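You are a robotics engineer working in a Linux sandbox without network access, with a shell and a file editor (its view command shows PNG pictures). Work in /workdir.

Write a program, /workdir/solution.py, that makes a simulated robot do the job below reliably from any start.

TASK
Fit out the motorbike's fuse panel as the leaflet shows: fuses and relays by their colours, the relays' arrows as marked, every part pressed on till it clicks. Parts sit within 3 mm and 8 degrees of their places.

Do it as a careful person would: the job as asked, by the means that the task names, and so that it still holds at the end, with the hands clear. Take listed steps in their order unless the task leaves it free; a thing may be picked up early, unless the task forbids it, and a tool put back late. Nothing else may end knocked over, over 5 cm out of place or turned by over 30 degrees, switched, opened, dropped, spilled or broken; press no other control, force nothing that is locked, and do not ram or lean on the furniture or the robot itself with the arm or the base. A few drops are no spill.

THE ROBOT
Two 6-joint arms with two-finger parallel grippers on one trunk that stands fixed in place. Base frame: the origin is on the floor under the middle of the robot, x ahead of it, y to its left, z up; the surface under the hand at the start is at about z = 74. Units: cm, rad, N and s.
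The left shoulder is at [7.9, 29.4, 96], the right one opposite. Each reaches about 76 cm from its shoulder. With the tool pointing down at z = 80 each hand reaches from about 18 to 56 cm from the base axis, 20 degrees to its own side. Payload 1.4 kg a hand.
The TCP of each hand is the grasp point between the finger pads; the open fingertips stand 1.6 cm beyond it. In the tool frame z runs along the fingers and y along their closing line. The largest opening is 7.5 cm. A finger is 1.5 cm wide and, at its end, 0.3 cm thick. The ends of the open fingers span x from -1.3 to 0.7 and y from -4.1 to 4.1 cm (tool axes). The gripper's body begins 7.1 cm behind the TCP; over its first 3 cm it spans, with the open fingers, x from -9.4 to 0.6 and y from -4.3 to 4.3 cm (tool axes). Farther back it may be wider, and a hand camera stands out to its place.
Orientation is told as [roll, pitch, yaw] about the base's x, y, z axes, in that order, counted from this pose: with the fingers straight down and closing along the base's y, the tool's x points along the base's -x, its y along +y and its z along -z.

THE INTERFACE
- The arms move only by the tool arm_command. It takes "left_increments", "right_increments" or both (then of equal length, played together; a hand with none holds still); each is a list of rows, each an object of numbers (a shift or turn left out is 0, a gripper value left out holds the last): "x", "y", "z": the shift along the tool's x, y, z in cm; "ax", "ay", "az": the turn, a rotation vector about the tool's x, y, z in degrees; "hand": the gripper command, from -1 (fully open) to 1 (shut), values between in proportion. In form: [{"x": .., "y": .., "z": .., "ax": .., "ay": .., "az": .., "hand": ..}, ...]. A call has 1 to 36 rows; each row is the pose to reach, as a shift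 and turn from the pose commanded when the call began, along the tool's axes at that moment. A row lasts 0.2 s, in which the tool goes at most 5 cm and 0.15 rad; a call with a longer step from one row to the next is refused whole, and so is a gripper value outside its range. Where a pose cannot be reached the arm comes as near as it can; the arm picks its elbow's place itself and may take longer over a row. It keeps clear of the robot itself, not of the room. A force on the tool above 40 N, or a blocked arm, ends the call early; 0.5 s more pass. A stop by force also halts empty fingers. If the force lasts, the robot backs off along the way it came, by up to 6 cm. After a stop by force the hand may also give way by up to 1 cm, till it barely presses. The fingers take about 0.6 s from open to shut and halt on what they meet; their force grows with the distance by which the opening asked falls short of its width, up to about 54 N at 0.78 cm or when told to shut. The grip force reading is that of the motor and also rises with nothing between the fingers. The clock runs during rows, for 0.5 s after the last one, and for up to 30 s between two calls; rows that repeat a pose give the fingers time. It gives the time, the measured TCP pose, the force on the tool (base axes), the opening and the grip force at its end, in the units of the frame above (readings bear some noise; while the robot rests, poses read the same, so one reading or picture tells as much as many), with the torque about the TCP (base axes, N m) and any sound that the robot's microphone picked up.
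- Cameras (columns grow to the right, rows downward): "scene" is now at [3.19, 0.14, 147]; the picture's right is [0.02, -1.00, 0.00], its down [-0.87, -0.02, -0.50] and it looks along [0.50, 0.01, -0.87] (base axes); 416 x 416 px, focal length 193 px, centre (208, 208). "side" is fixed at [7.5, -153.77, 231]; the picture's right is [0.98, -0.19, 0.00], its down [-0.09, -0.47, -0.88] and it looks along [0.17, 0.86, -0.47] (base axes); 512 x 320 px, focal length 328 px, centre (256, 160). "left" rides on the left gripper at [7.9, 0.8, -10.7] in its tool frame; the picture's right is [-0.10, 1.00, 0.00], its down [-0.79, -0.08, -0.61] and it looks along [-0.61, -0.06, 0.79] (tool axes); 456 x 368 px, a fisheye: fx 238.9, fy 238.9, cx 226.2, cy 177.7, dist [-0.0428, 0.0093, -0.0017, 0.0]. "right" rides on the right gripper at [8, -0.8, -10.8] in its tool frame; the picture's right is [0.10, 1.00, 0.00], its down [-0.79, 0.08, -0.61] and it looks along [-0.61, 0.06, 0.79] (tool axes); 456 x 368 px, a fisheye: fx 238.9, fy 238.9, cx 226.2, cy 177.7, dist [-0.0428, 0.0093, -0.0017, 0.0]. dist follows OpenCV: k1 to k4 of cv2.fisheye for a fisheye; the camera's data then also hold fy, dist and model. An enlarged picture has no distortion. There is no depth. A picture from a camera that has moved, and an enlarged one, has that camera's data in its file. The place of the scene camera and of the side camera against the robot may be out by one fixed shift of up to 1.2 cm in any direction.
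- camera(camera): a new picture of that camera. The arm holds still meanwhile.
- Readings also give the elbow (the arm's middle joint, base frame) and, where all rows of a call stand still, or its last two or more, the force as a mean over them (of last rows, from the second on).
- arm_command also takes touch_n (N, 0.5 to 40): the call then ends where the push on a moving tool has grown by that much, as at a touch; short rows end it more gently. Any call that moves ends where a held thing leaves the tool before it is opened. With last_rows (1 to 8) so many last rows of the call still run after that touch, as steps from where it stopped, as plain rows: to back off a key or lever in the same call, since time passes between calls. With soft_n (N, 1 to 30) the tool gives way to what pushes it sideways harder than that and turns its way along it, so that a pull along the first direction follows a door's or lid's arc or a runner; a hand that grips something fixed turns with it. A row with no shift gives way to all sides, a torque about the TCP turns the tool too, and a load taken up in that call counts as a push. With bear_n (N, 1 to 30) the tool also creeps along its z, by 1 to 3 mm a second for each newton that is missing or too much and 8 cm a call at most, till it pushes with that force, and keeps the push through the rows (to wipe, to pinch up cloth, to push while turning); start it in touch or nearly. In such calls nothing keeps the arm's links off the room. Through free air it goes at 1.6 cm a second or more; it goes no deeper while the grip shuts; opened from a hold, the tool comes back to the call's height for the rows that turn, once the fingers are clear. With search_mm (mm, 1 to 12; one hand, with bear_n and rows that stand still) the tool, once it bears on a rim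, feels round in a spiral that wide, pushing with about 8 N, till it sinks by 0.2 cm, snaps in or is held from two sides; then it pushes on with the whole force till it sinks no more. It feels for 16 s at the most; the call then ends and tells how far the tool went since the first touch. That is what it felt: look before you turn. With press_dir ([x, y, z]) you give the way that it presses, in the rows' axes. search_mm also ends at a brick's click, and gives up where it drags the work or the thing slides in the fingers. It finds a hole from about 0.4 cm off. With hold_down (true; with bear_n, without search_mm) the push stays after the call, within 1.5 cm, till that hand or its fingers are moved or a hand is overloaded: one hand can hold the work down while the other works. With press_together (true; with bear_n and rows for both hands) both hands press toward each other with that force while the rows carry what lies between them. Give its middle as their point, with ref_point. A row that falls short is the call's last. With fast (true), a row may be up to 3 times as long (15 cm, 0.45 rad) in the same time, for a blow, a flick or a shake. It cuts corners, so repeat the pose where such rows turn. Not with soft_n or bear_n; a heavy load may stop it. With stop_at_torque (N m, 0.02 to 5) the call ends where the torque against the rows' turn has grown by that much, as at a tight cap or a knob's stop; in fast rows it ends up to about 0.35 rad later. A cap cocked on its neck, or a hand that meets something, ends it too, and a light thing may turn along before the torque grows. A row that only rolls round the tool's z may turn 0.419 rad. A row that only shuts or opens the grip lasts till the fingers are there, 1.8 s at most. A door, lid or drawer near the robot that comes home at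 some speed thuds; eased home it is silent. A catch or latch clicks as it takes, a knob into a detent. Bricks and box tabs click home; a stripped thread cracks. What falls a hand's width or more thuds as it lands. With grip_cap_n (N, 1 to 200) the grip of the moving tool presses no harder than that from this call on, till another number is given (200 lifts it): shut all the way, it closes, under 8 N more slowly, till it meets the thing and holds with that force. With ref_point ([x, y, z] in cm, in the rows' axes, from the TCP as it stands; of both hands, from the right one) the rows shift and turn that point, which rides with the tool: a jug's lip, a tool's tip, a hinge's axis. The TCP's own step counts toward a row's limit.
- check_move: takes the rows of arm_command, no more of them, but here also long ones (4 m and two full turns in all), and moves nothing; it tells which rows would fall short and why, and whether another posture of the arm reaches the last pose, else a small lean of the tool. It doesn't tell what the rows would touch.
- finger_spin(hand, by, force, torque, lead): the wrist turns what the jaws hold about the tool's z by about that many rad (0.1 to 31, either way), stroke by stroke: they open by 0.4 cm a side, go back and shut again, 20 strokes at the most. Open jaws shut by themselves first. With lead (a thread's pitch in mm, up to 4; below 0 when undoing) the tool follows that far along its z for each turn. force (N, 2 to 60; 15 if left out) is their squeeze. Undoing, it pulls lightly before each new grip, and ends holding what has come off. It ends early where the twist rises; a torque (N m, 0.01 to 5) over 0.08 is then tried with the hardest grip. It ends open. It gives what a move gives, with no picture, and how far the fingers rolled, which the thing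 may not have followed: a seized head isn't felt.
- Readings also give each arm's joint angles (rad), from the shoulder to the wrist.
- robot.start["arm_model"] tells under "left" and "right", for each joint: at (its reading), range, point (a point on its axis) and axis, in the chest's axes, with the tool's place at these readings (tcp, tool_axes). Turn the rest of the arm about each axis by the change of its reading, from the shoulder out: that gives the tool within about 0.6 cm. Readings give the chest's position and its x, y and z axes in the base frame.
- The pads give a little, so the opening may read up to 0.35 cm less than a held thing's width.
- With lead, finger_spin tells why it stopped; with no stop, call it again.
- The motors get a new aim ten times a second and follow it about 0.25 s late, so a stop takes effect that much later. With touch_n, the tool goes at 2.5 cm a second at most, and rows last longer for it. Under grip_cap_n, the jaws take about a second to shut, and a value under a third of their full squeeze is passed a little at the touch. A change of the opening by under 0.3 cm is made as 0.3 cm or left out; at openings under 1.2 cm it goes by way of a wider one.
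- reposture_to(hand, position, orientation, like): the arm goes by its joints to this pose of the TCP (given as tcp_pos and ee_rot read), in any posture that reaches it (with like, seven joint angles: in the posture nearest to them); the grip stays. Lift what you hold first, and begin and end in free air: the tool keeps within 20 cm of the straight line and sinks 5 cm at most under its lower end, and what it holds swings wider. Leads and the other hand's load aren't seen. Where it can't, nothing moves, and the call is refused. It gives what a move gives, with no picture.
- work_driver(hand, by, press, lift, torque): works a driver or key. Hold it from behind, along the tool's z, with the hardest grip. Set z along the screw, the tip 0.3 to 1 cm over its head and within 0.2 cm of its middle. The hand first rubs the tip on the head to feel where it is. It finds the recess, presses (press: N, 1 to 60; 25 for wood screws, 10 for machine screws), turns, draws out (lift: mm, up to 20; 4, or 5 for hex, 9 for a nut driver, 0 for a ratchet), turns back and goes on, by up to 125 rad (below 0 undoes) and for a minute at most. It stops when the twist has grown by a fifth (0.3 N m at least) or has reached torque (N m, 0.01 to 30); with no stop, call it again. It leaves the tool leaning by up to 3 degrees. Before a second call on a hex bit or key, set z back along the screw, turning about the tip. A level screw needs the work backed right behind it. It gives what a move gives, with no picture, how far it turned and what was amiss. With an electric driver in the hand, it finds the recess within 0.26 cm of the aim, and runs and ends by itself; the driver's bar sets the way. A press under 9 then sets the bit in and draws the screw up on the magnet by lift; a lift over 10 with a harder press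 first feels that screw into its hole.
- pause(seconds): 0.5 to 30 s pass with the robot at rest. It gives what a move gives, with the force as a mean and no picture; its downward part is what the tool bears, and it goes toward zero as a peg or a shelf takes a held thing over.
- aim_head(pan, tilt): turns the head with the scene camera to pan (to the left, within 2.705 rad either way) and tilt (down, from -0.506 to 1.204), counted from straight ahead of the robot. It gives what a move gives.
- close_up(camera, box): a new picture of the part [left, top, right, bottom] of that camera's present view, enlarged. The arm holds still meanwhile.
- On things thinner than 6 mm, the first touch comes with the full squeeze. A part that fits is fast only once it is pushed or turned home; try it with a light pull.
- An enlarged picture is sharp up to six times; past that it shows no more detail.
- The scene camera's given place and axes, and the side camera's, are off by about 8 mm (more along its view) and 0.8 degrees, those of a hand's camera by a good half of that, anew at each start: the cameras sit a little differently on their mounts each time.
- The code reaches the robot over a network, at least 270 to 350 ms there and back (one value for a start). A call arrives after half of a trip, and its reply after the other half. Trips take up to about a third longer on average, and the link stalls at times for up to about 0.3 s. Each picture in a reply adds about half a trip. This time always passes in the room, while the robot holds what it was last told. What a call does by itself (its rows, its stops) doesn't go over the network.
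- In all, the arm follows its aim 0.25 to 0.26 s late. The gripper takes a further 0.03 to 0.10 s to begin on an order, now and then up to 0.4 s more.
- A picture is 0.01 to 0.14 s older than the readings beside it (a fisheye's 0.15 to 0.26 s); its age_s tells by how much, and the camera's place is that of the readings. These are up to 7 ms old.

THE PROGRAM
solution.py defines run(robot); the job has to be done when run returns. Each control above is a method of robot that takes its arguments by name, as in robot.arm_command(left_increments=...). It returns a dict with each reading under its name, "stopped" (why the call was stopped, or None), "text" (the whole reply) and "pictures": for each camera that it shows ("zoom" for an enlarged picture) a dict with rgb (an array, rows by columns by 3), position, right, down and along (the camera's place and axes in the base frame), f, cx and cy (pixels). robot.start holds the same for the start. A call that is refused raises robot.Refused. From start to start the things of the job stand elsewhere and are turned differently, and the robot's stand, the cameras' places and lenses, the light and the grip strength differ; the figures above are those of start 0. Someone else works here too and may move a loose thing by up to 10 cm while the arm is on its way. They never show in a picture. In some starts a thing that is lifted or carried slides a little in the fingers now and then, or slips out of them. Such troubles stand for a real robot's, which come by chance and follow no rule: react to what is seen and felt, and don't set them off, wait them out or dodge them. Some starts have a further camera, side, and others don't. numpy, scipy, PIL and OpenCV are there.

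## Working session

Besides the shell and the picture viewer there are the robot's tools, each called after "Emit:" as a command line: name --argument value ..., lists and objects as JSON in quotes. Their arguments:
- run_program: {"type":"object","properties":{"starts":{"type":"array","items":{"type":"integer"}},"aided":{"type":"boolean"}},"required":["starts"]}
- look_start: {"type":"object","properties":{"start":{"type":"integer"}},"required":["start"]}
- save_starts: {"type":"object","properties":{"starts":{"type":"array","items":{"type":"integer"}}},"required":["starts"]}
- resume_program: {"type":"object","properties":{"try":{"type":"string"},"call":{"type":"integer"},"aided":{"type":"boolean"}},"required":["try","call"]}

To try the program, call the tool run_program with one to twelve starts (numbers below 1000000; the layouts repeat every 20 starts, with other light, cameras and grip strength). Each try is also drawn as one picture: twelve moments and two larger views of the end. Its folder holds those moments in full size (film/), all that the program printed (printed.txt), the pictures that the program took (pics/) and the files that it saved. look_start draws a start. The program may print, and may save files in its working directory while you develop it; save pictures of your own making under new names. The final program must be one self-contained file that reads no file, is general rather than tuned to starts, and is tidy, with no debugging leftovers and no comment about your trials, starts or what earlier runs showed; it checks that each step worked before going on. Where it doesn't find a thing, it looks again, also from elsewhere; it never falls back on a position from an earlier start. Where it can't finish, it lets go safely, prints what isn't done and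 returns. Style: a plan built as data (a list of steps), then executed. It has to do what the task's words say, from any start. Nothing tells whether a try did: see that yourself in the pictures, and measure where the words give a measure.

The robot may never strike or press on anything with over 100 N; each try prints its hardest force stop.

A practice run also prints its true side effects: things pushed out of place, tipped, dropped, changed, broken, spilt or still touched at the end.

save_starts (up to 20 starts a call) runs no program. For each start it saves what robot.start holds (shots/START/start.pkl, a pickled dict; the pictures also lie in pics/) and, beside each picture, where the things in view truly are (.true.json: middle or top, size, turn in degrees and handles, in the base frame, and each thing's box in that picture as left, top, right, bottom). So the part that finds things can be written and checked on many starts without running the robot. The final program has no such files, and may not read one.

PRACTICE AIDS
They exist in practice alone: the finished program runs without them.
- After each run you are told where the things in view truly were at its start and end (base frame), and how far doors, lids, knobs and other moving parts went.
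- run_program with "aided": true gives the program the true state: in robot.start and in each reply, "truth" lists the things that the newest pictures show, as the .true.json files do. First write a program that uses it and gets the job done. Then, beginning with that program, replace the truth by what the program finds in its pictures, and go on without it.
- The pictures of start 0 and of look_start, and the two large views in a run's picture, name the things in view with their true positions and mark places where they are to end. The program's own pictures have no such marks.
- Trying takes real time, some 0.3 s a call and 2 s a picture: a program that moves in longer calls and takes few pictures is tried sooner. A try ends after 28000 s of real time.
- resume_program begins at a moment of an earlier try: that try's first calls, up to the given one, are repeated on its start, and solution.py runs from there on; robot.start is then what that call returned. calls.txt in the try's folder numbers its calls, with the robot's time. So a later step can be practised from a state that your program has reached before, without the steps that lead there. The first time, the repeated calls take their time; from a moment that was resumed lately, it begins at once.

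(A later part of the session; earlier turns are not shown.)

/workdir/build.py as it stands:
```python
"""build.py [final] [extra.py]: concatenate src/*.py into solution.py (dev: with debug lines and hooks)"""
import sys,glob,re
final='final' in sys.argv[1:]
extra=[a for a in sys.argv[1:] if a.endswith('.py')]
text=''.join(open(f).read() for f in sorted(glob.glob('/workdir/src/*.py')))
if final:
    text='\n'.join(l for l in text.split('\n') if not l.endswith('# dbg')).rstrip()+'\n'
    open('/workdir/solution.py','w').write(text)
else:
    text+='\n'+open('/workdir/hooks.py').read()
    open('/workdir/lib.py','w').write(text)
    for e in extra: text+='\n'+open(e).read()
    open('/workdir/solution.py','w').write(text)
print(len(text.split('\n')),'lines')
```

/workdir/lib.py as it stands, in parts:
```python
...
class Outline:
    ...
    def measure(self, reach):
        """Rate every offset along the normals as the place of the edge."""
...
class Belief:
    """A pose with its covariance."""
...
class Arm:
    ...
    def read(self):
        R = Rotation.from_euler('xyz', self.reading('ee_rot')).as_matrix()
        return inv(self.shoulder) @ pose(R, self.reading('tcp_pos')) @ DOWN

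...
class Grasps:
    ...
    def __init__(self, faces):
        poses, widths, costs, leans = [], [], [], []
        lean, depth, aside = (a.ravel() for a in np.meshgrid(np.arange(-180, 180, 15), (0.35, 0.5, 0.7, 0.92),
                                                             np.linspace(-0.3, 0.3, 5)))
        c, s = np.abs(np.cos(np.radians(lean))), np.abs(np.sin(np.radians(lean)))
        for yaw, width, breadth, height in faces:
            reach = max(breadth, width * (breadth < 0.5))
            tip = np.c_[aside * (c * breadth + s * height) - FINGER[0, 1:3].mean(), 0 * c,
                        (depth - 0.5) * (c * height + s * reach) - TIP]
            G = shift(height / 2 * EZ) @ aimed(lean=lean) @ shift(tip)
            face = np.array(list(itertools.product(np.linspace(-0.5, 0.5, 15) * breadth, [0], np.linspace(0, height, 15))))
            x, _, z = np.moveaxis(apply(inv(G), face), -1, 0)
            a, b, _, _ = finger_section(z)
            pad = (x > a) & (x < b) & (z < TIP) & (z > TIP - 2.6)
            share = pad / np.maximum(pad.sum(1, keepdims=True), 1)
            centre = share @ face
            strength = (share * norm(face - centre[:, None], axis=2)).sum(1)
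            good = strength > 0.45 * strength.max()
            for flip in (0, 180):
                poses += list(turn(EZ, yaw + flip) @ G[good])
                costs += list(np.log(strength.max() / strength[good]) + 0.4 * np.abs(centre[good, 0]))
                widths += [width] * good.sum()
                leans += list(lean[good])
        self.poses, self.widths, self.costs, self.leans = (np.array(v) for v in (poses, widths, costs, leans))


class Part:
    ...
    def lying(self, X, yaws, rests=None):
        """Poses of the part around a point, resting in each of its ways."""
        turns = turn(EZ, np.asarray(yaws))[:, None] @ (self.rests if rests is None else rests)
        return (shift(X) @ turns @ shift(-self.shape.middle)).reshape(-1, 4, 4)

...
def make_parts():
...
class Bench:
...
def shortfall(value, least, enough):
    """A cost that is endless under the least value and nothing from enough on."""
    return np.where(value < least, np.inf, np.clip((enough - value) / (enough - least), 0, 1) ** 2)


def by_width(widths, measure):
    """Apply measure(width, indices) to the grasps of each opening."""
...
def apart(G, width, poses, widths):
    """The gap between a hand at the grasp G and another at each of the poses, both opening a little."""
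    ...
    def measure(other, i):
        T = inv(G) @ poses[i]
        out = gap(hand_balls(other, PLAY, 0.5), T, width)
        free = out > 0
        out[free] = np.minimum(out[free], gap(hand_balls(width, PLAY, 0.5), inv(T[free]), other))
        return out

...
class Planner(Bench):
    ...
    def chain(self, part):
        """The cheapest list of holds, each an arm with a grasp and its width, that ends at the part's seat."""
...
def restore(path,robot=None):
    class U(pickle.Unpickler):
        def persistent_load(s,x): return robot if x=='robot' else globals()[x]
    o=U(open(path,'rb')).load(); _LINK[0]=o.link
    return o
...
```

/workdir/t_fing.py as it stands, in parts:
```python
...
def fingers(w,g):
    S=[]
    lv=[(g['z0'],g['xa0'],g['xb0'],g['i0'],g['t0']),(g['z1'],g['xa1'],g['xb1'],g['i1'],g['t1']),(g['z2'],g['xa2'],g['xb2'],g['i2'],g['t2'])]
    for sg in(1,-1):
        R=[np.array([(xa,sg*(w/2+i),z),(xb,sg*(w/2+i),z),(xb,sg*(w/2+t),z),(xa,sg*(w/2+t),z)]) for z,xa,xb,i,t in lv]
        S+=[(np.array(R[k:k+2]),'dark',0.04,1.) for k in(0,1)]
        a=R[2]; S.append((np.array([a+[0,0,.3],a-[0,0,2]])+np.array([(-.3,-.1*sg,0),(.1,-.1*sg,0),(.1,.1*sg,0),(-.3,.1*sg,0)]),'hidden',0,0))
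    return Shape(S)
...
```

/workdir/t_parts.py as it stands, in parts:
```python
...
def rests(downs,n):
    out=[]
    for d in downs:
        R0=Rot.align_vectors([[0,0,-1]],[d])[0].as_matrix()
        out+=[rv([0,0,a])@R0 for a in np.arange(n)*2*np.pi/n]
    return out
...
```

```bash
cd /workdir && cat src/i_plan.py src/j_skills.py; cat truth.py mont.py x_cal.py; ls runs runs/011_start3; nproc; free -g
```

```text
# ---------------------------------------------------------------- choosing grasps and where the hands meet

PLAY = 0.4


def shortfall(value, least, enough):
    """A cost that is endless under the least value and nothing from enough on."""
    return np.where(value < least, np.inf, np.clip((enough - value) / (enough - least), 0, 1) ** 2)


def by_width(widths, measure):
    """Apply measure(width, indices) to the grasps of each opening."""
    out = np.zeros(len(widths))
    for width in np.unique(widths):
        i = np.flatnonzero(widths == width)
        out[i] = measure(width, i)
    return out


def apart(G, width, poses, widths):
    """The gap between a hand at the grasp G and another at each of the poses, both opening a little."""
    def gap(balls, T, other):
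        return clearance(apply(T, balls[:, :3]), balls[:, 3], [(fingers_shape(other, PLAY), np.eye(4)), (WRIST, np.eye(4))], 0.7)

    def measure(other, i):
        T = inv(G) @ poses[i]
        out = gap(hand_balls(other, PLAY, 0.5), T, width)
        free = out > 0
        out[free] = np.minimum(out[free], gap(hand_balls(width, PLAY, 0.5), inv(T[free]), other))
        return out

    wrists = apply(inv(G) @ poses, (-4.4, 0, -12))
    out, i = np.full(len(poses), -1.0), np.flatnonzero(norm(wrists - (-4.4, 0, -12), axis=1) > 8)
    out[i] = by_width(widths[i], lambda other, k: measure(other, i[k]))
    return out


class Planner(Bench):
    """Works out by which hands and grasps a part gets from where it is to its seat."""

    def stance(self, arm, poses, widths, things, away, least, floor):
        """The cost of the hand's being at each pose with its fingers nearly shut, and of its way out by away."""
        (q, margin), (back, margin2) = arm.reach(poses), arm.reach(away)
        cost = 1.5 * shortfall(np.minimum(margin, margin2), 0.05, 0.4)
        for angles, others, lo, hi in ((q, things[:1], floor, floor + 0.1), (q, things[1:], least, 1.0),
                                       ((2 * q + back) / 3, things[1:], least, 0), (back, things[1:], 0.4, 0)):
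            i = np.flatnonzero(np.isfinite(cost))
            gap = by_width(widths[i], lambda width, k: arm.room(angles[i[k]], others, hand_balls(width, 0, 0.5)))
            cost[i] += 1.5 * shortfall(gap, lo, max(hi, lo + 1e-3))
        return cost

    def picking(self, arm, part):
        """The cost of picking a part up by each of its grasps."""
        g = part.grasps
        poses = part.pose @ g.poses
        lean = np.degrees(np.arccos(-poses[:, 2, 2].clip(-1, 1)))
        thin = part.shape.span < 2
        cost = np.where(lean < 55, (lean / (25 if thin else 35)) ** 2 + g.costs * (2 if thin else 1), np.inf)
        i = np.flatnonzero(np.isfinite(cost))
        cost[i] += self.stance(arm, poses[i], g.widths[i], self.things(but=part), poses[i] @ shift(-4 * EZ), 0.2,
                               -0.15 if thin else 0.3)
        return cost

    def placing(self, arm, part, grasps, widths):
        """The cost of seating a part that is held by each of some grasps, and the best of its twins for that."""
        lean = np.degrees(np.arccos(-grasps[:, 2, 2].clip(-1, 1)))
        i = np.flatnonzero(lean < 50)
        costs = np.full((len(part.twins), len(grasps)), np.inf)
        for cost, twin in zip(costs, part.twins):
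            poses = part.seat @ twin @ grasps[i]
            cost[i] = (lean[i] / 25) ** 2 + self.stance(arm, poses, widths[i], self.things(but=part),
                                                        shift((part.entry + 2) * EZ) @ poses, 0.12, 0) / 2
        return costs.min(0), part.twins[costs.argmin(0)]

    def meeting(self, giver, G, taker, H):
        """A pose for a part, low over the table, at which one hand can hold it by G and the other come to H."""
        rng = np.random.default_rng(2)
        poses = pose(Rotation.random(5000, rng).as_matrix(), rng.uniform((-18, -14, 10), (-2, 14, 26), (5000, 3)))
        things = self.things(but=giver.held)
        for size in (0.25, 0.12, 0):
            (a, margin), (b, margin2), (c, margin3) = (arm.reach(poses @ T) for arm, T in
                                                       ((giver, G), (taker, H), (taker, H @ shift(-6 * EZ))))
            cost = (sum(shortfall(m, 0.06, 0.5) for m in (margin, margin2, margin3)) + poses[:, 2, 3] / 15
                    + norm(poses[:, :2, 3] - (-11, 2), axis=1) / 25 + 0.1 * np.abs(a - giver.q).max(1))
            i = np.argsort(cost)[:min(60, np.isfinite(cost).sum())]
            for arm, q in ((giver, a), (taker, b), (taker, c)):
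                cost[i] += shortfall(arm.room(q[i], things, hand_balls(3.5)), 2.0, 3.0)
            i = [k for k in i[np.argsort(cost[i])][:12] if np.isfinite(cost[k])
                 and taker.room(b[k], giver.things(a[k])[2:], hand_balls(3.5)) > 1.5
                 and giver.room(a[k], taker.things(b[k])[2:], hand_balls(3.5)) > 1.5]
            if not i:
                return None
            steps = rng.normal(size=(len(i), 60, 6)) * size * (10, 10, 10, 1, 1, 1) * (np.arange(60) > 0)[:, None]
            best, poses = poses[i[0]], (poses[i, None] @ twist(steps)).reshape(-1, 4, 4)
        return best

    def chain(self, part):
        """The cheapest list of holds, each an arm with a grasp and its width, that ends at the part's seat."""
        g = part.grasps
        ends = {arm: self.placing(arm, part, g.poses, g.widths)[0] + 2 * g.costs for arm in self.arms}
        if part.hand:
            starts = [(0.0, (part.hand, inv(part.belief.T), part.hand.width))]
            direct = self.placing(part.hand, part, inv(part.belief.T)[None], np.array([part.hand.width]))[0][0]
            options = [(direct, [starts[0][1]])]
        else:
            starts, options = [], []
            for arm in self.arms:
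                cost = self.picking(arm, part)
                k = np.argmin(cost + ends[arm])
                options.append((cost[k] + ends[arm][k] - g.costs[k], [(arm, g.poses[k], g.widths[k])]))
                starts += [(cost[k], (arm, g.poses[k], g.widths[k])) for k in np.argsort(cost)[:45] if np.isfinite(cost[k])]
        for arm in self.arms:
            last = [k for k in np.argsort(ends[arm])[:40] if np.isfinite(ends[arm][k])]
            sources = [s for s in starts if s[1][0] is not arm]
            options += [(cost + total, [hold, (arm, g.poses[k], g.widths[k])])
                        for cost, hold in sources for total, k in self.passes(g, hold, last, ends[arm])]
        if min(cost for cost, _ in options) > 5:
            options += self.detours(g, starts, ends)
        options.sort(key=lambda option: option[0])
        for cost, holds in options[:14]:
            if np.isfinite(cost) and all(self.meeting(a[0], a[1], b[0], b[1]) is not None for a, b in zip(holds, holds[1:])):
                log('chain', part.name, cost, [(h[0].name, (np.round(h[1][:3, 2], 1) + 0).tolist(), (np.round(h[1][:3, 1], 1) + 0).tolist(), np.round(apply(h[1], (0.11, 0, TIP)), 1).tolist()) for h in holds])  # dbg
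                return holds
        return None

    @staticmethod
    def passes(g, hold, takers, ahead):
        """The two best of some grasps to take a part over from a hold, each with its cost and that which lies ahead."""
        takers = np.array(takers, int)
        cost = 1.5 + ahead[takers] + 1.5 * shortfall(apart(hold[1], hold[2], g.poses[takers], g.widths[takers]), 0.12, 0.45)
        return [(cost[k], takers[k]) for k in np.argsort(cost)[:2] if np.isfinite(cost[k])]

    def detours(self, g, starts, ends):
        """Chains in which the other hand holds the part for a while and gives it back."""
        options, middles = [], np.flatnonzero(g.leans % 90 == 0)
        for arm in self.arms:
            last = [k for k in np.argsort(ends[arm])[:16] if np.isfinite(ends[arm][k])]
            sources = sorted((s for s in starts if s[1][0] is arm), key=lambda s: s[0])[:25]
            ahead, then = np.full(len(g.poses), np.inf), np.zeros(len(g.poses), int)
            for k in last if sources else []:
                gap = apart(g.poses[k], g.widths[k], g.poses[middles], g.widths[middles])
                cost = 1.5 + ends[arm][k] + 1.5 * shortfall(gap, 0.12, 0.45) + g.costs[middles]
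                better = cost < ahead[middles]
                ahead[middles[better]], then[middles[better]] = cost[better], k
            takers = [k for k in np.argsort(ahead)[:80] if np.isfinite(ahead[k])]
            options += [(cost + total, [hold, (self.other(arm), g.poses[k], g.widths[k]), (arm, g.poses[then[k]], g.widths[then[k]])])
                        for cost, hold in sources for total, k in self.passes(g, hold, takers, ahead)]
        return options


# ---------------------------------------------------------------- looking, picking, passing on and pressing home

class Fitter(Planner):
    """Does the work, and checks each step by eye or by feel."""

    def stand(self, X, arms, toward=EZ, distances=(17, 22, 28), but=None):
        """Bring one of the arms to where its camera sees a point, from about the given direction."""
        rng = np.random.default_rng(3)
        turns = aimed(rng.uniform(-150, 150, 900), rng.uniform(0, 70, 900), rng.uniform(-180, 180, 900))
        options = []
        for arm, distance in itertools.product(arms, distances):
            poses = arm.standpoints(X, distance, turns)
            q, margin = arm.reach(poses)
            eyes = (poses @ arm.eye)[:, :3, 3]
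            cost = (4 * norm(unit(eyes - X) - unit(toward), axis=1) ** 2 + shortfall(margin, 0.08, 0.4) + distance / 6
                    + 0.25 * np.abs(q - arm.q).max(1) + 1 + poses[:, 2, 2] + norm(X[:2] - arm.base[:2, 3]) / 15)
            i = np.argsort(cost)[:min(120, np.isfinite(cost).sum())]
            cost[i] += shortfall(arm.room(q[i], self.things()), 2.0, 3.0)
            cost[i] += 4 * blocked(X, unit(eyes[i] - X), distance, self.things(but=but))
            options += [(cost[k], arm, poses[k]) for k in i if np.isfinite(cost[k])]
        if not options:
            raise Trouble('no hand can get a view')
        _, arm, T = min(options, key=lambda option: option[0])
        self.park(self.other(arm))
        self.go(arm, T)
        self.link.call('pause', seconds=0.5)
        return arm

    def recognise(self, view, part, X, radius, poses):
        """The best fit of a part near a point among some rough poses, and how well it fits."""
        fits = [Fit(view, part.shape, T, spread(0.8, 10, shift(part.shape.middle)), 0.3 * part.shape.span * view.scale(X))
                for T in candidates(view, part.shape, poses, radius, 8)]
        scores = [fit.score * part.agreement(view, fit.T) for fit in fits]
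        log('recognise', part.name, np.array([f.score for f in fits]), np.array(scores))  # dbg
        return fits[np.argmax(scores)], max(scores)

    def examine(self, part):
        """Look closely at a part where it was last seen, to learn how it lies."""
        X = part.middle
        arm = self.stand(X, self.arms, but=part)
        view = arm.view(X, part.shape.span + 2, self.things(arm, part)[2:])
        fit, score = self.recognise(view, part, X, 1.8, part.lying(X, range(0, 360, 12)))
        show('examine', view, (part.shape, fit.T))  # dbg
        if score < 0.25:
            raise Trouble(f'the {part.name} is not where it was seen')
        part.belief = Belief(fit.T, spread(0.6, 5, shift(part.shape.middle))).after(view, part.shape, 0.2, 0.1)[0]
        if part.arrow is not None:
            part.arrow = np.zeros(4)
            part.read_arrow(view)
        top = part.pose[:3, 2]
        side = top if not part.arrow_known and abs(top[2]) < 0.8 else -unit(view.camera[:3, 3] - X - 9 * EZ * 2) * (1, 1, 0)
        self.look(self.stand(part.middle, [arm], unit(side) + 1.2 * EZ, but=part), part, 0.7, 0.05)

    def look(self, arm, part, radius, doubt=0.12):
        """Check with a hand's camera that a part lies where it is believed to, and refine that belief."""
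        view = arm.view(part.middle, part.shape.span + radius + 0.4, self.things(arm, part)[2:])
        prior = part.belief.moved(more=spread(doubt, 0.6, shift(part.shape.middle)))
        belief, fit = prior.after(view, part.shape, radius, 0.04)
        log('look', part.name, fit.score, fit.length, part.agreement(view, fit.T), apply(belief.T, part.shape.middle), deg(inv(part.belief.T) @ belief.T)); show('look', view, (part.shape, fit.T))  # dbg
        if fit.score * part.agreement(view, fit.T) < 0.2:
            raise Trouble(f'the {part.name} is not where it was seen')
        part.belief = belief
        if part.arrow is not None:
            part.read_arrow(view)

    def inspect(self, part):
        """Measure with a hand's own camera how it holds a part, which may have slid."""
        arm = part.hand
        view = arm.view(part.middle, part.shape.span + 0.9).seen_from(arm.pose)
        slide = spread((0.1, 0.01, 0.1), (0.3, 2, 0.3), inv(part.belief.T) @ shift(0.5 * EZ))
        belief, fit = part.belief.moved(more=slide).after(view, part.shape, 0.4)
        log('inspect', part.name, fit.score, fit.length, part.agreement(view, fit.T), deg(part.belief.T @ inv(belief.T)), arm.width); show('inspect', view, (part.shape, fit.T))  # dbg
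        part.belief = belief
        if part.arrow is not None:
            part.read_arrow(view)

    def close_on(self, arm, part, T, width):
        """Shut the fingers on a part at the pose T, and take it as theirs if they meet it."""
        arm.grip(0)
        log('shut', arm.name, arm.width, width, np.array(arm.reading('contact_force')))  # dbg
        if not -0.4 < arm.width - width < 0.25:
            raise Trouble(f'the {arm.name} hand missed the {part.name}')

    def take(self, arm, part, T):
        """Note that an arm now holds a part that was at the pose T, square between its fingers."""
        held = inv(arm.pose) @ T
        across = held[1, :3] if part.paint == 'metal' and part.shape.span < 4 else np.eye(3)[np.abs(held[1, :3]).argmax()]
        across = unit(across * (1, 1, 0)) * np.sign(across @ held[1, :3])
        square = pose(Rotation.align_vectors([EY], [held[:3, :3] @ across])[0].as_matrix())
        middle = apply(held, part.shape.middle)
        held = shift(middle * (1, 0, 1)) @ square @ shift(-middle) @ held
        part.belief = Belief(held, spread((0.12, 0.03, 0.12), (1.0, 3, 1.0), inv(held) @ shift(0.5 * EZ)))
        if part.hand:
            part.hand.held = None
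        part.hand, arm.held = arm, part

    def pick(self, part, arm, G, width):
        """Pick a part up from where it lies."""
        self.park(self.other(arm))
        start = part.pose
        room = arm.room(arm.reach(start @ G)[0], self.things(but=part)[1:], hand_balls(width))
        arm.grip(width + 2 * np.clip(room / 2, 0.15, 0.7))
        over = TIP - apply(inv(G), part.corners)[:, 2].min()
        self.go(arm, start @ G @ shift(-(over + 2.5) * EZ))
        for back, radius, within in ((over + 2.5, 0.7, 0.3), (over + 0.6, 0.3, 0.08)):
            arm.settle(self.aim(part, start, G) @ shift(-back * EZ), within)
            self.look(arm, part, radius)
        arm.settle(self.aim(part, start, G) @ shift(-(over + 0.3) * EZ))
        T = self.aim(part, start, G)
        arm.slide(T, 0.7)
        log('down', deg(inv(T) @ arm.pose), np.array(arm.reading('contact_force')))  # dbg
        arm.settle(T, 0.06, tries=2)
        log('settled', deg(inv(T) @ arm.pose), np.array(arm.reading('contact_force')))  # dbg
        self.close_on(arm, part, part.pose, width)
        self.take(arm, part, part.pose)
        arm.slide(shift(4 * EZ) @ arm.pose, 0.8)
        self.inspect(part)

    @staticmethod
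    def aim(part, planned, G):
        """The tool's pose for a grasp that was planned when the part was believed at another pose."""
        turns = turn(EZ, np.arange(4) * 90) if part.arrow is not None else np.eye(4)[None]
        poses = part.pose @ turns
        return poses[np.argmin(degrees_between(planned, poses))] @ G

    def pass_on(self, part, taker, H, width):
        """Hand a part to the other hand, which takes it by the grasp H."""
        giver, planned = part.hand, part.belief.T
        place = self.meeting(giver, inv(planned), taker, H)
        if place is None:
            raise Trouble(f'the hands find no place to pass the {part.name}')
        self.park(taker)
        self.go(giver, place @ inv(planned))
        self.inspect(part)
        taker.grip(width + 2 * PLAY)
        over = TIP - apply(inv(H), part.corners)[:, 2].min()
        self.go(taker, self.aim(part, place, H) @ shift(-(over + 3.5) * EZ))
        other = Belief(giver.pose, spread(0.4, 1.2))
        for back, radius in ((over + 1.8, 0.8), (over + 0.5, 0.3), (None, 0)):
            other, seen = self.sight_hands(part, taker, other, radius or 0.2)
            T = seen @ inv(part.pose) @ self.aim(part, place, H)
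            if back:
                taker.slide(T @ shift(-back * EZ))
                taker.settle(T @ shift(-back * EZ), 0.1 * back)
        taker.settle(T @ shift(-(over + 0.3) * EZ))
        taker.slide(T, 0.5)
        log('in', deg(inv(T) @ taker.pose), np.array(taker.reading('contact_force')))  # dbg
        taker.settle(T, 0.06, tries=2)
        log('settled', deg(inv(T) @ taker.pose), np.array(taker.reading('contact_force')))  # dbg
        show('meet', giver.view(part.middle, 3), (part.shape, part.pose))  # dbg
        before = giver.pose
        self.close_on(taker, part, seen, width)
        self.take(taker, part, seen @ inv(before @ part.belief.T) @ part.pose)
        giver.grip(giver.width + 2 * PLAY)
        giver.slide(giver.pose @ shift(-6 * EZ), 0.8)
        self.inspect(part)
        self.park(giver)

    def sight_hands(self, part, taker, other, radius):
        """Refine where the giving hand is for the taking one by both their cameras; also gives the part's pose."""
        giver, fingers = part.hand, fingers_shape(taker.width)
        tips = other.moved(more=spread(0.03, 0.1)).inverse().moved(right=taker.pose)
        view = giver.view(apply(giver.pose @ tips.T, (-0.7, 0, -0.5)), 3.5 + radius, [(part.shape, part.pose)]).seen_from(giver.pose)
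        after, fit = tips.after(view, fingers, radius)
        log('tips', fit.score, fit.length, deg(inv(tips.T) @ after.T)); show('tips', view, (fingers, fit.T))  # dbg
        other = (after if fit.score > 0.35 else tips).moved(right=inv(taker.pose)).inverse()
        prior = other.moved(right=part.belief.T, more=part.belief.cov)
        view = taker.view(apply(prior.T, part.shape.middle), part.shape.span + radius + 0.6, [(fingers_shape(giver.width), other.T)])
        belief, fit = prior.after(view, part.shape, radius)
        log('offer', fit.score, fit.length, part.agreement(view, fit.T), deg(inv(prior.T) @ belief.T)); show('offer', view, (part.shape, fit.T))  # dbg
        if fit.score * part.agreement(view, fit.T) < 0.15:
            raise Trouble(f'the {taker.name} hand does not see the {part.name} that it is to take')
        return Belief(belief.T @ inv(part.belief.T), other.cov), belief.T

    def socket(self, arm, X):
        """The panel's pose as it seems to an arm in its present posture."""
        view = arm.view(X, 8, [(p.shape, p.pose) for p in self.parts.values() if p.seated or p is arm.held])
        fit = best_fit(view, PANEL, np.eye(4), spread(0.3, 1, shift(X)), 0.5, spacing=9)
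        log('socket', fit.score, apply(fit.T, X) - X, deg(fit.T)[3:]); show('socket', view, (PANEL, fit.T))  # dbg
        if fit.score < 0.35:
            raise Trouble('the socket is not made out')
        return fit.T

    def line_up(self, part):
        """Bring a held part just over its socket, and give the pose that it is to get to."""
        arm = part.hand
        twin = self.placing(arm, part, inv(part.belief.T)[None], np.array([arm.width]))[1][0]
        seat = part.seat @ twin
        self.park(self.other(arm))
        self.go(arm, shift((part.entry + 3.5) * EZ) @ seat @ inv(part.belief.T))
        arm.slide(shift((part.entry + 0.9) * EZ) @ seat @ inv(part.belief.T))
        self.inspect(part)
        seat = self.socket(arm, seat[:3, 3]) @ seat
        arm.settle(shift((part.entry + 0.25) * EZ) @ seat @ inv(part.belief.T), 0.03, part.belief.T[:3, 3], 6)
        log('hover', deg(inv(seat) @ part.pose))  # dbg
        return seat


import json,glob
def truth(s):
    T={}
    for f in glob.glob(f'/workdir/shots/{s}/pics/*.true.json'):
        for t in json.load(open(f))['things']: T[t['name']]=t
    return T
import sys,cv2,numpy as np
def mont(files,out,cols=2,scale=2):
    ims=[cv2.imread(f) if isinstance(f,str) else f for f in files]
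    ims=[cv2.resize(i,None,fx=scale,fy=scale,interpolation=cv2.INTER_CUBIC) for i in ims]
    h=max(i.shape[0] for i in ims); w=max(i.shape[1] for i in ims)
    rows=(len(ims)+cols-1)//cols
    M=np.zeros((rows*h,cols*w,3),np.uint8)
    for k,i in enumerate(ims):
        r,c=divmod(k,cols); M[r*h:r*h+i.shape[0],c*w:c*w+i.shape[1]]=i
        if isinstance(files[k],str): cv2.putText(M,'/'.join(files[k].split('/')[-3::2])[-28:],(c*w+2,r*h+12),0,0.45,(0,255,255),1)
    cv2.imwrite(out,M)
if __name__=='__main__':
    mont(sys.argv[4:],sys.argv[1],int(sys.argv[2]),float(sys.argv[3]))
def run(robot):
    b=Bench(robot); b.find_panel()
    b.clutter=[(Shape([box((0,0,0),(4,44,70),'hidden')]),shift((20,0,0))@turn(EY,28)),(Shape([box((14.5,50,4),(22,50,8),'hidden')]),np.eye(4))]
    v=b.overview(level(SQUARE*(25,37)+(-1.5,7),0)); show('survey',v,gains=b.gains)
    if os.getcwd().endswith(('start0','start1','start12','start6')):
      for a in b.arms:
        b.calibrate(a); log(a.errors*np.r_[1,1,1,[57.3]*15,1,1,1,[57.3]*3],a.gains,b.gains)
        q,seen,w=(np.array(c) for c in zip(*a.sightings)); print(deg(a.frames(q)[:,6]@seen))
runs:
002_start0
003_start1
003_start12
003_start6
003_start8
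004_start1
005_start0
006_start1
007_start1
008_start0
008_start1
008_start2
009_start0
009_start1
009_start12
009_start6
010_start12
010_start19
011_start0
011_start17
011_start3

runs/011_start3:
calls.txt
ck_066_cal.pkl
ck_091_picked.pkl
d001_panel.jpg
d001_panel.pkl
d002_fingers.jpg
d002_fingers.pkl
d003_fingers.jpg
d003_fingers.pkl
d004_sight.jpg
d004_sight.pkl
d005_sight.jpg
d005_sight.pkl
d006_sight.jpg
d006_sight.pkl
d007_sight.jpg
d007_sight.pkl
d008_sight.jpg
d008_sight.pkl
d009_sight.jpg
d009_sight.pkl
d010_sight.jpg
d010_sight.pkl
d011_sight.jpg
d011_sight.pkl
d012_fingers.jpg
d012_fingers.pkl
d013_fingers.jpg
d013_fingers.pkl
d014_sight.jpg
d014_sight.pkl
d015_sight.jpg
d015_sight.pkl
d016_sight.jpg
d016_sight.pkl
d017_sight.jpg
d017_sight.pkl
d018_sight.jpg
d018_sight.pkl
d019_sight.jpg
d019_sight.pkl
d020_sight.jpg
d020_sight.pkl
d021_sight.jpg
d021_sight.pkl
d022_examine.jpg
d022_examine.pkl
d023_look.jpg
d023_look.pkl
d024_look.jpg
d024_look.pkl
d025_look.jpg
d025_look.pkl
d026_inspect.jpg
d026_inspect.pkl
d027_inspect.jpg
d027_inspect.pkl
d028_tips.jpg
d028_tips.pkl
d029_offer.jpg
d029_offer.pkl
d030_tips.jpg
d030_tips.pkl
d031_offer.jpg
d031_offer.pkl
d032_tips.jpg
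d032_tips.pkl
d033_offer.jpg
d033_offer.pkl
d034_meet.jpg
d034_meet.pkl
film
film.png
log.txt
pics
printed.txt
solution.py
2
               total        used        free      shared  buff/cache   available
Mem:               3           0           3           0           0           3
Swap:              0           0           0
```

```bash
cd /workdir && cat runs/011_start3/log.txt | tail -40 | cut -c1-230; python3 mont.py /tmp/m.png 4 0.8 runs/011_start3/d02[2-9]*.jpg runs/011_start3/d03*.jpg; ls runs/011_start17 | tail -30; tail -30 runs/011_start17/log.txt | cut -c1-230
```

```text
[  22  15 t  29] sight left [0.79 0.8  0.8 ] [-0.92  0.95 -0.52  0.42  3.4   0.38]
[  27  18 t  35] sight left [0.73 0.73 0.73] [ 0.04  0.06 -0.38 -0.62  0.1  -0.21]
[  31  21 t  40] sight left [0.73 0.73 0.73] [ 0.13  0.03 -0.56 -0.28  0.3   0.05]
[  35  24 t  46] sight left [0.76 0.76 0.76] [ 0.04 -0.01  0.11  0.13  0.02  0.46]
[  41  27 t  54] sight left [0.8 0.8 0.8] [ 0.01  0.13 -0.1   0.2   0.23 -0.46]
[  44  30 t  60] sight left [0.78 0.78 0.77] [ 0.2   0.05 -0.09  0.11 -0.02  0.08]
[  48  33 t  64] sight left [0.75 0.75 0.75] [ 0.    0.05 -0.04  0.18  0.35  0.09]
[  52  36 t  70] sight left [0.79 0.79 0.79] [-0.14 -0.14 -0.05  0.01  0.53 -0.07]
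[  61  40 t  84] fingers right 0.79 [ 0.22  0.08 -0.    0.1   0.35 -0.63]
[  62  42 t  86] fingers right 0.71 [ 0.28  0.08 -0.06  0.04  0.38 -0.7 ]
[  67  45 t  92] sight right [0.81 0.81 0.81] [-0.68  0.64 -0.4   0.23  1.43  0.8 ]
[  72  48 t  97] sight right [0.76 0.76 0.76] [-0.04 -0.04 -0.33  0.15  0.25  0.45]
[  76  51 t 102] sight right [0.79 0.79 0.79] [-0.   -0.12 -0.25 -0.13  0.41 -0.42]
[  80  54 t 108] sight right [0.76 0.77 0.76] [ 0.41 -0.01 -0.02 -0.12 -0.7  -0.27]
[  85  57 t 114] sight right [0.77 0.77 0.77] [-0.15  0.04 -0.05 -0.84  0.11 -0.03]
[  90  60 t 120] sight right [0.75 0.75 0.75] [ 0.17  0.12  0.12 -0.14 -0.54  0.13]
[  94  63 t 126] sight right [0.77 0.77 0.77] [ 0.11 -0.08  0.12 -0.26  0.41  0.05]
[  98  66 t 130] sight right [0.75 0.76 0.76] [-0.    0.16  0.08  0.27  0.    0.1 ]
[  98  66 t 130] checkpoint cal
[ 108  70 t 144] recognise green fuse [0.84 0.61 0.84 0.28 0.28 0.53 0.38 0.38] [0.83 0.6  0.83 0.26 0.26 0.52 0.28 0.28]
[ 112  73 t 150] look green fuse 0.55 816.06 0.73 [-9.53  3.51  0.27] [ 0.03  0.09 -0.03 -2.51  0.68  3.81]
[ 114  73 t 150] chain green fuse 7.71 [('left', [0.0, 1.0, 0.3], [-1.0, 0.0, 0.0], [-0.0, -0.0, 0.2]), ('right', [0.0, -0.5, -0.9], [1.0, 0.0, 0.0], [-0.0, -0.2, 1.0])]
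[ 120  76 t 158] look green fuse 0.66 1021.1 0.97 [-9.47  3.52  0.26] [-0.03  0.01  0.05 -0.72 -0.45 -0.95]
[ 124  80 t 163] look green fuse 0.61 1273.07 0.94 [-9.39  3.6   0.23] [-0.1   0.02  0.04 -0.21  0.14 -0.6 ]
[ 129  86 t 171] down [-0.22 -0.05 -0.11  0.1  -0.26  0.14] [ 1.1 -0.9  0.3]
[ 131  88 t 174] settled [-0.07 -0.04 -0.04  0.09 -0.26  0.08] [-0.3  0.2  5.4]
[ 132  89 t 175] shut left 1.74 1.87 [-0.9  1.4  5.1]
[ 135  91 t 177] inspect green fuse 0.47 767.14 0.7 [ 0.08  0.   -0.05 -0.35 -5.14  0.07] 1.74
[ 135  91 t 177] checkpoint picked
[ 137  91 t 177] chain green fuse 5.64 [('left', [0.0, 0.9, 0.3], [-1.0, 0.0, 0.0], [-0.0, -0.1, 0.3]), ('right', [0.0, -0.5, -0.9], [1.0, 0.0, 0.0], [-0.0, -0.2, 1.0])]
[ 143  93 t 183] inspect green fuse 0.63 766.27 0.88 [-0.1   0.01  0.05 -0.15  4.08 -0.32] 1.74
[ 152  96 t 191] tips 0.64 273.55 [ 0.39 -0.21 -0.12 -0.19 -0.83 -0.64]
[ 153  97 t 191] offer 0.73 713.32 0.96 [ 0.13  0.05 -0.2   0.   -0.83  1.4 ]
[ 156  99 t 194] tips 0.38 71.55 [-0.01  0.06 -0.01 -0.24 -0.07 -0.22]
[ 157 100 t 194] offer 0.72 925.77 0.96 [ 0.08  0.07  0.02 -0.62 -0.15  0.25]
[ 166 107 t 203] tips 0.44 95.2 [-0.01  0.09  0.   -0.58 -0.11 -0.57]
[ 167 108 t 203] offer 0.74 984.57 0.95 [ 0.04  0.08  0.14 -1.12 -0.03  0.67]
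[ 175 114 t 212] in [-0.17  0.07 -0.07 -0.17 -0.23 -0.2 ] [-1.4 -2.  -0.4]
[ 178 116 t 214] settled [-0.06  0.01 -0.01 -0.08  0.01  0.01] [-0.3 -0.5 -0.8]
[ 184 118 t 220] shut right 2.49 1.87 [-0.1 -1.2  0.4]
calls.txt
d001_panel.jpg
d001_panel.pkl
film
film.png
log.txt
pics
printed.txt
solution.py
[   5   4 t   9] TEXT camera taken
[  13   7 t   9] panel 0.71 [50.49  6.14 74.94  0.41  0.25 -0.1 ]
```

View /tmp/m.png

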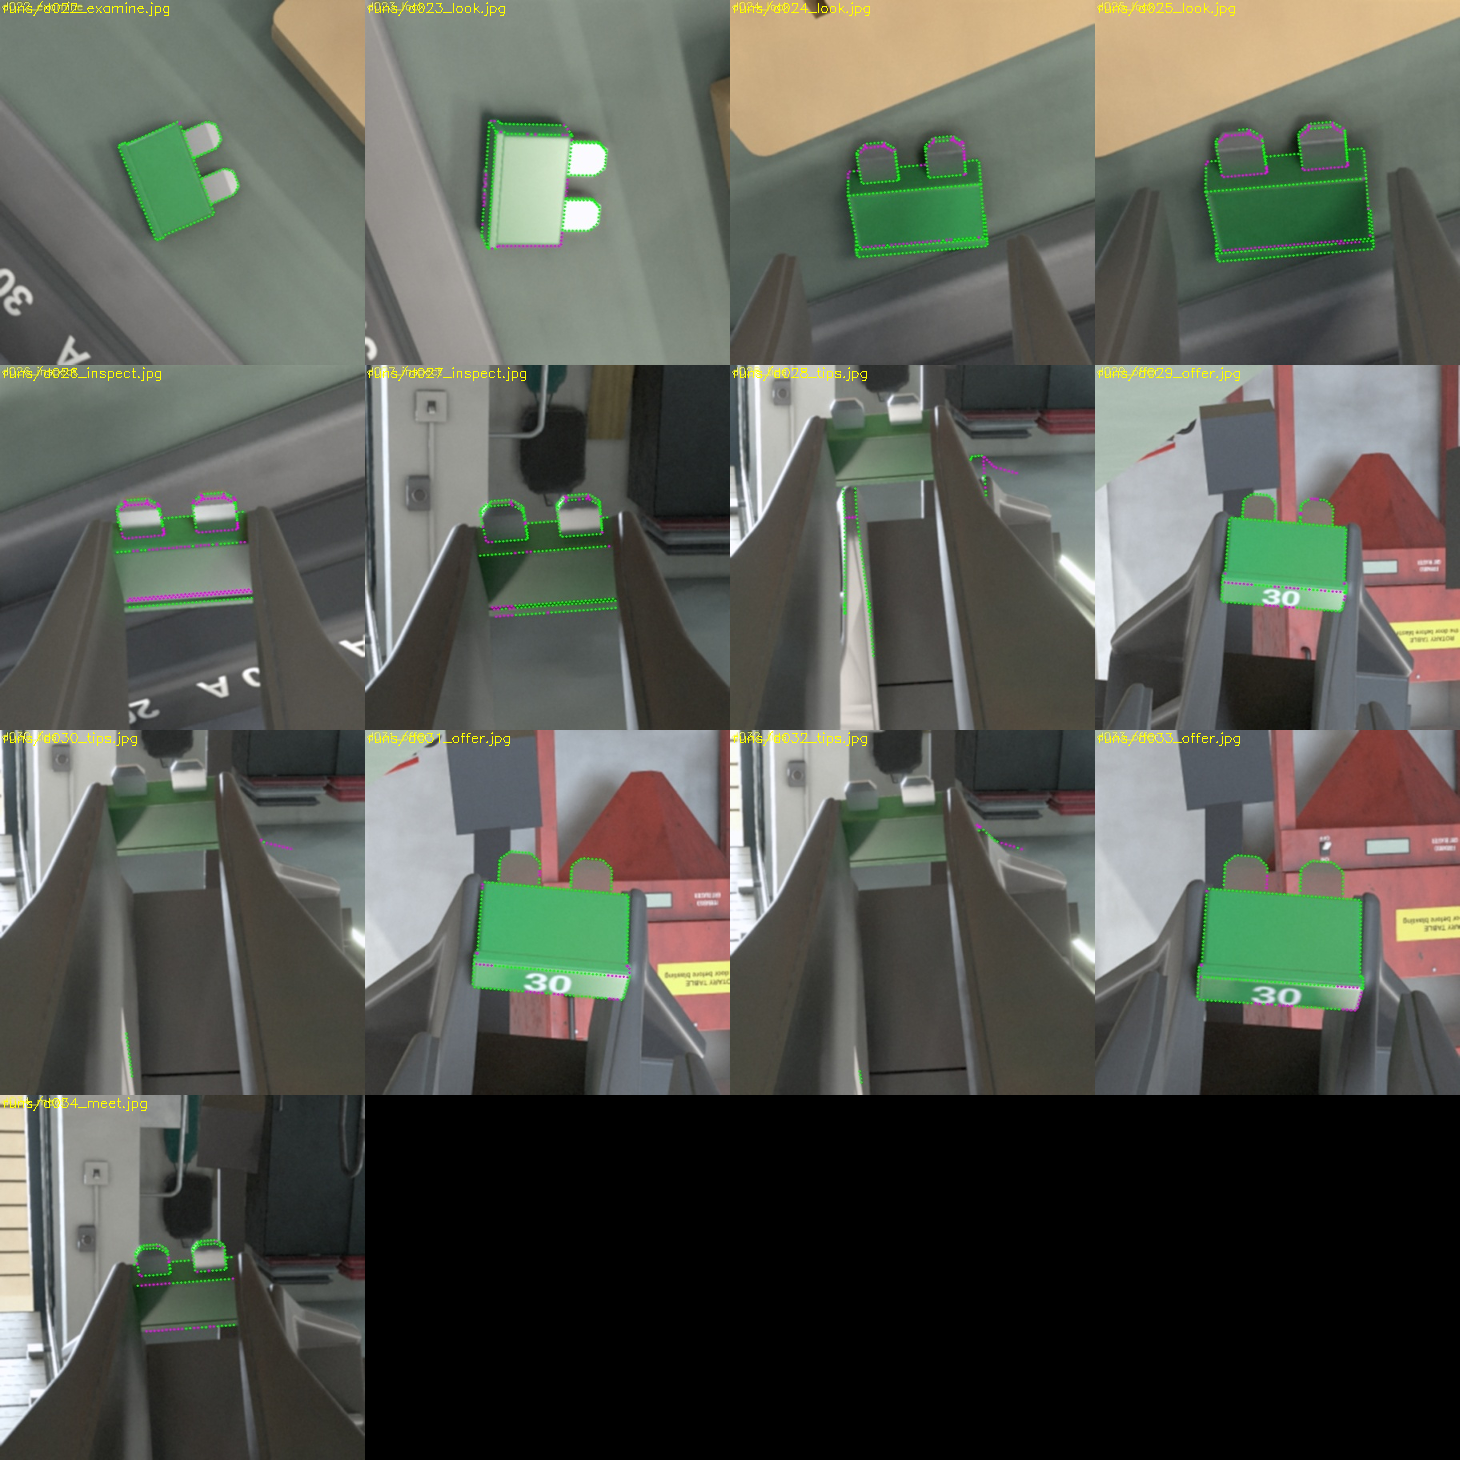

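View /workdir/runs/009_start6/d002_survey.jpg

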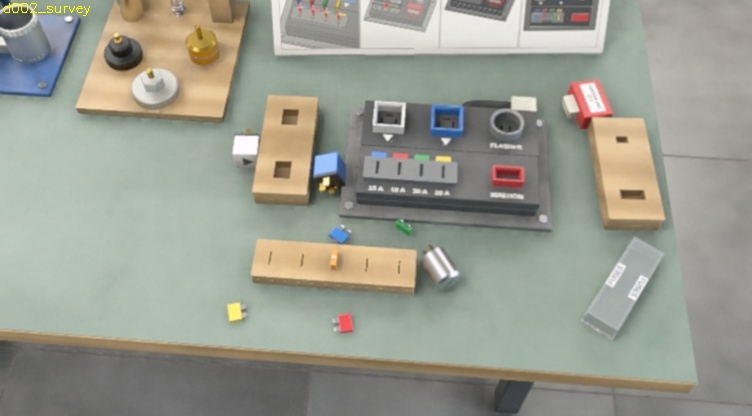

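```bash
cd /workdir && tail -32 runs/011_start0/log.txt | cut -c1-200; tail -5 runs/011_start0/calls.txt | cut -c1-400; grep -n "TEXT" runs/0{08,09,10,11}*/log.txt | cut -d' ' -f2- | cut -c1-260 | grep -v "camera taken" | head
```

```text
[ 157  98 t 195] offer 0.69 1125.2 0.88 [ 0.03 -0.1  -0.02  0.25  0.06 -0.67]
[ 160 100 t 197] tips 0.75 1283.3 [-0.03 -0.07  0.03 -0.04  0.01  0.3 ]
[ 162 101 t 197] offer 0.66 1284.55 0.88 [ 0.01 -0.03 -0.02  0.2   0.18 -0.29]
[ 165 103 t 200] tips 0.89 812.34 [-0.06 -0.1   0.04 -0.19  0.1  -0.11]
[ 166 104 t 200] offer 0.69 1311.2 0.88 [ 0.02 -0.1   0.    0.13  0.21 -0.09]
[ 170 106 t 205] in [ 0.02  0.03 -0.08 -0.25 -0.03 -0.25] [-0.7 -1.2  1.1]
[ 172 107 t 206] settled [-0.01 -0.04 -0.02  0.27  0.23 -0.24] [ 0.4 -0.7  1.6]
[ 174 109 t 208] shut right 2.72 2.8 [-0.9 -3.2  0.6]
[ 179 112 t 212] inspect blue relay 0.75 1531.82 0.95 [ 0.19 -0.01 -0.28  0.45 -0.52 -0.03] 2.72
[ 179 112 t 212] arrow 0.42 1.0 [0.88 0.68 0.6  0.67] [4.92 4.03 3.57 3.95]
[ 184 113 t 216] chain blue relay 1.84 [('right', [0.5, 0.0, -0.9], [0.0, 1.0, 0.0], [0.2, -0.0, 1.9])]
[ 193 116 t 224] inspect blue relay 0.62 1547.71 0.95 [ 0.06 -0.   -0.09  0.03 -0.17  0.29] 2.7
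[ 193 116 t 224] arrow 0.41 1.0 [0.89 0.66 0.59 0.68] [5.81 4.68 4.17 4.62]
[ 195 117 t 224] socket 0.73 [ 0.09 -0.05 -0.04] [ 0.24  0.13 -0.07]
[ 203 123 t 233] hover [-0.1  -0.    1.38 -0.    0.13  0.07]
[ 203 123 t 233] checkpoint lined
[ 205 124 t 234] push [-0.    0.06  1.37  0.05 -0.04 -0.01] [-0.7  0.1  0.4] [-0.03  0.02  0.  ] 2.7
[ 206 125 t 235] push [ 0.01  0.05  1.08  0.11 -0.15  0.02] [-5.4 -2.7  0.8] [-0.05  0.02 -0.03] 2.7
[ 207 126 t 236] push [ 0.04  0.05  0.92  0.16 -0.27 -0.06] [ 1.3  1.3 -0.1] [ 0.    0.   -0.02] 2.7
[ 208 127 t 237] push [ 0.03  0.03  0.82  0.16 -0.27 -0.06] [1.  1.3 2.2] [-0.08  0.05  0.01] 2.7
[ 209 128 t 238] push [ 0.02  0.02  0.69  0.16 -0.27 -0.06] [0.4 0.1 4.2] [-0.03  0.06  0.  ] 2.7
[ 211 129 t 239] push [ 0.06 -0.02  0.58  0.17 -0.38 -0.06] [ 1.1 -0.3  6.1] [-0.04  0.1  -0.03] 2.7
[ 212 130 t 240] push [ 0.06 -0.02  0.42  0.17 -0.38 -0.06] [-1.3  0.7  9.2] [0.01 0.1  0.01] 2.7
[ 213 131 t 241] push [ 0.03 -0.04  0.36  0.17 -0.38  0.05] [-1.1  0.2 11. ] [-0.07  0.17 -0.04] 2.7
[ 214 132 t 242] push [ 0.07 -0.12  0.16 -0.03 -0.39 -0.01] [-3.5 -0.6 14.1] [-0.05  0.19  0.01] 2.7
[ 216 133 t 243] push [ 0.07 -0.13 -0.05 -0.22 -0.4   0.1 ] [-5.2 -1.8 19.3] [-0.09  0.27  0.04] 2.7
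[ 217 134 t 244] TEXT arm_command heard: snap
[ 217 134 t 244] push [ 0.05 -0.13 -0.43 -0.27 -0.46  0.19] [-5.  -1.1 20.7] [ 0.04  0.35 -0.01] 2.7
[ 218 135 t 246] push [ 0.03 -0.15 -0.55 -0.27 -0.46  0.19] [-7.3 -2.9 25.4] [0.02 0.48 0.  ] 2.7
[ 220 136 t 246] inspect blue relay 0.32 1582.53 0.71 [-0.01 -0.    0.02 -0.03 -0.58  0.19] 2.7
[ 220 136 t 246] arrow 0.4 1.0 [0.89 0.6  0.51 0.61] [6.7  5.28 4.68 5.23]
[ 221 137 t 246] socket 0.72 [ 0.04 -0.21 -0.57] [ 0.11  0.45 -0.09]
133 243.4 s arm_command
134 244.5 s arm_command
135 245.5 s arm_command
136 245.9 s close_up
137 246.6 s close_up
217 134 t 244] TEXT arm_command heard: snapgrep: runs/008*/log.txt: No such file or directory
grep: runs/009*/log.txt: No such file or directory
```

```bash
cd /workdir && python3 - <<'E'
import re
p='src/f_parts.py'; s=open(p).read()
s=s.replace("np.linspace(-0.3, 0.3, 5)))","np.linspace(-0.48, 0.48, 7)))")
open(p,'w').write(s)
p='src/i_plan.py'; s=open(p).read()
s=s.replace('''    """The gap between a hand at the grasp G and another at each of the poses, both opening a little."""
    def gap''','''    """The cost of one hand's being at the grasp G and another at each of the poses, both opening a little.

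    Hands that close along the same line need more room, since one could shut on the other's fingers.
    """
    def gap''')
s=s.replace('''    out[i] = by_width(widths[i], lambda other, k: measure(other, i[k]))
    return out
''','''    out[i] = by_width(widths[i], lambda other, k: measure(other, i[k]))
    return 1.5 + 2 * shortfall(out - 0.25 * (poses[:, :3, 1] @ G[:3, 1]) ** 2, 0.1, 0.4)
''')
s=s.replace("cost = 1.5 + ahead[takers] + 1.5 * shortfall(apart(hold[1], hold[2], g.poses[takers], g.widths[takers]), 0.12, 0.45)","cost = ahead[takers] + apart(hold[1], hold[2], g.poses[takers], g.widths[takers])")
s=s.replace('''                gap = apart(g.poses[k], g.widths[k], g.poses[middles], g.widths[middles])
                cost = 1.5 + ends[arm][k] + 1.5 * shortfall(gap, 0.12, 0.45) + g.costs[middles]
''','''                cost = ends[arm][k] + apart(g.poses[k], g.widths[k], g.poses[middles], g.widths[middles]) + g.costs[middles]
''')
open(p,'w').write(s)
E
python3 build.py x_phys.py; cat > t_fuse.py <<'E'
from lib import *
import sys
b=restore('runs/011_start3/ck_066_cal.pkl'); old=b.parts; b.parts=make_parts()
b.clutter=b.clutter[:2]
p=b.parts['green fuse']; print(len(p.grasps.poses))
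for X in eval(sys.argv[1]):
  for yaw in range(0,360,45):
    p.belief=Belief(p.lying(np.array([*X,0.27]),[yaw],p.rests[:1])[0],np.eye(6)); t=time.time(); h=b.chain(p)
    if h is None: print(X,yaw,'none')
    elif len(h)==2: print('   gapcost',apart(h[0][1],h[0][2],h[1][1][None],np.array([h[1][2]])), round(time.time()-t,1))
E
python3 t_fuse.py "[(-18,5)]" | cut -c16-200
```

```text
1467 lines

] chain green fuse 5.74 [('left', [0.0, 1.0, 0.0], [1.0, 0.0, 0.0], [0.0, 0.2, 0.0]), ('right', [0.5, 0.0, -0.9], [0.0, 1.0, 0.0], [0.3, 0.0, 0.8])]
] 2.1
] chain green fuse 4.25 [('right', [0.0, 1.0, 0.0], [1.0, 0.0, 0.0], [0.0, 0.2, 0.2]), ('left', [0.0, 0.0, -1.0], [0.0, 1.0, 0.0], [-0.0, 0.0, 0.8])]
3] 1.4
] chain green fuse 6.54 [('left', [0.0, 1.0, 0.3], [1.0, 0.0, 0.0], [0.0, 0.1, 0.2]), ('right', [0.5, 0.0, -0.9], [0.0, 1.0, 0.0], [0.3, 0.0, 0.8])]
] 1.8
] chain green fuse 5.75 [('left', [0.0, 1.0, 0.0], [1.0, 0.0, 0.0], [0.0, 0.2, 0.2]), ('right', [0.5, 0.0, -0.9], [0.0, 1.0, 0.0], [0.3, 0.0, 0.8])]
7] 1.5
] chain green fuse 4.92 [('right', [0.0, 1.0, -0.3], [1.0, 0.0, 0.0], [0.0, 0.2, -0.1]), ('left', [0.0, 0.0, -1.0], [0.0, 1.0, 0.0], [-0.0, 0.0, 0.8])]
8] 1.4
] chain green fuse 7.0 [('left', [0.0, 1.0, 0.0], [-1.0, 0.0, 0.0], [0.0, 0.2, 1.0]), ('right', [0.0, 0.0, 1.0], [0.0, -1.0, 0.0], [-0.0, 0.0, 0.4]), ('left', [0.0, 0.0, -1.0], [1.0, 0.
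] chain green fuse 5.1 [('right', [0.0, 1.0, 0.0], [1.0, 0.0, 0.0], [0.0, 0.2, 0.2]), ('left', [0.0, 0.0, -1.0], [0.0, 1.0, 0.0], [-0.0, 0.0, 0.8])]
3] 2.1
] chain green fuse 5.89 [('left', [0.0, 1.0, 0.0], [1.0, 0.0, 0.0], [0.0, 0.2, 0.2]), ('right', [0.5, 0.0, -0.9], [0.0, 1.0, 0.0], [0.3, 0.0, 0.8])]
7] 1.5
```

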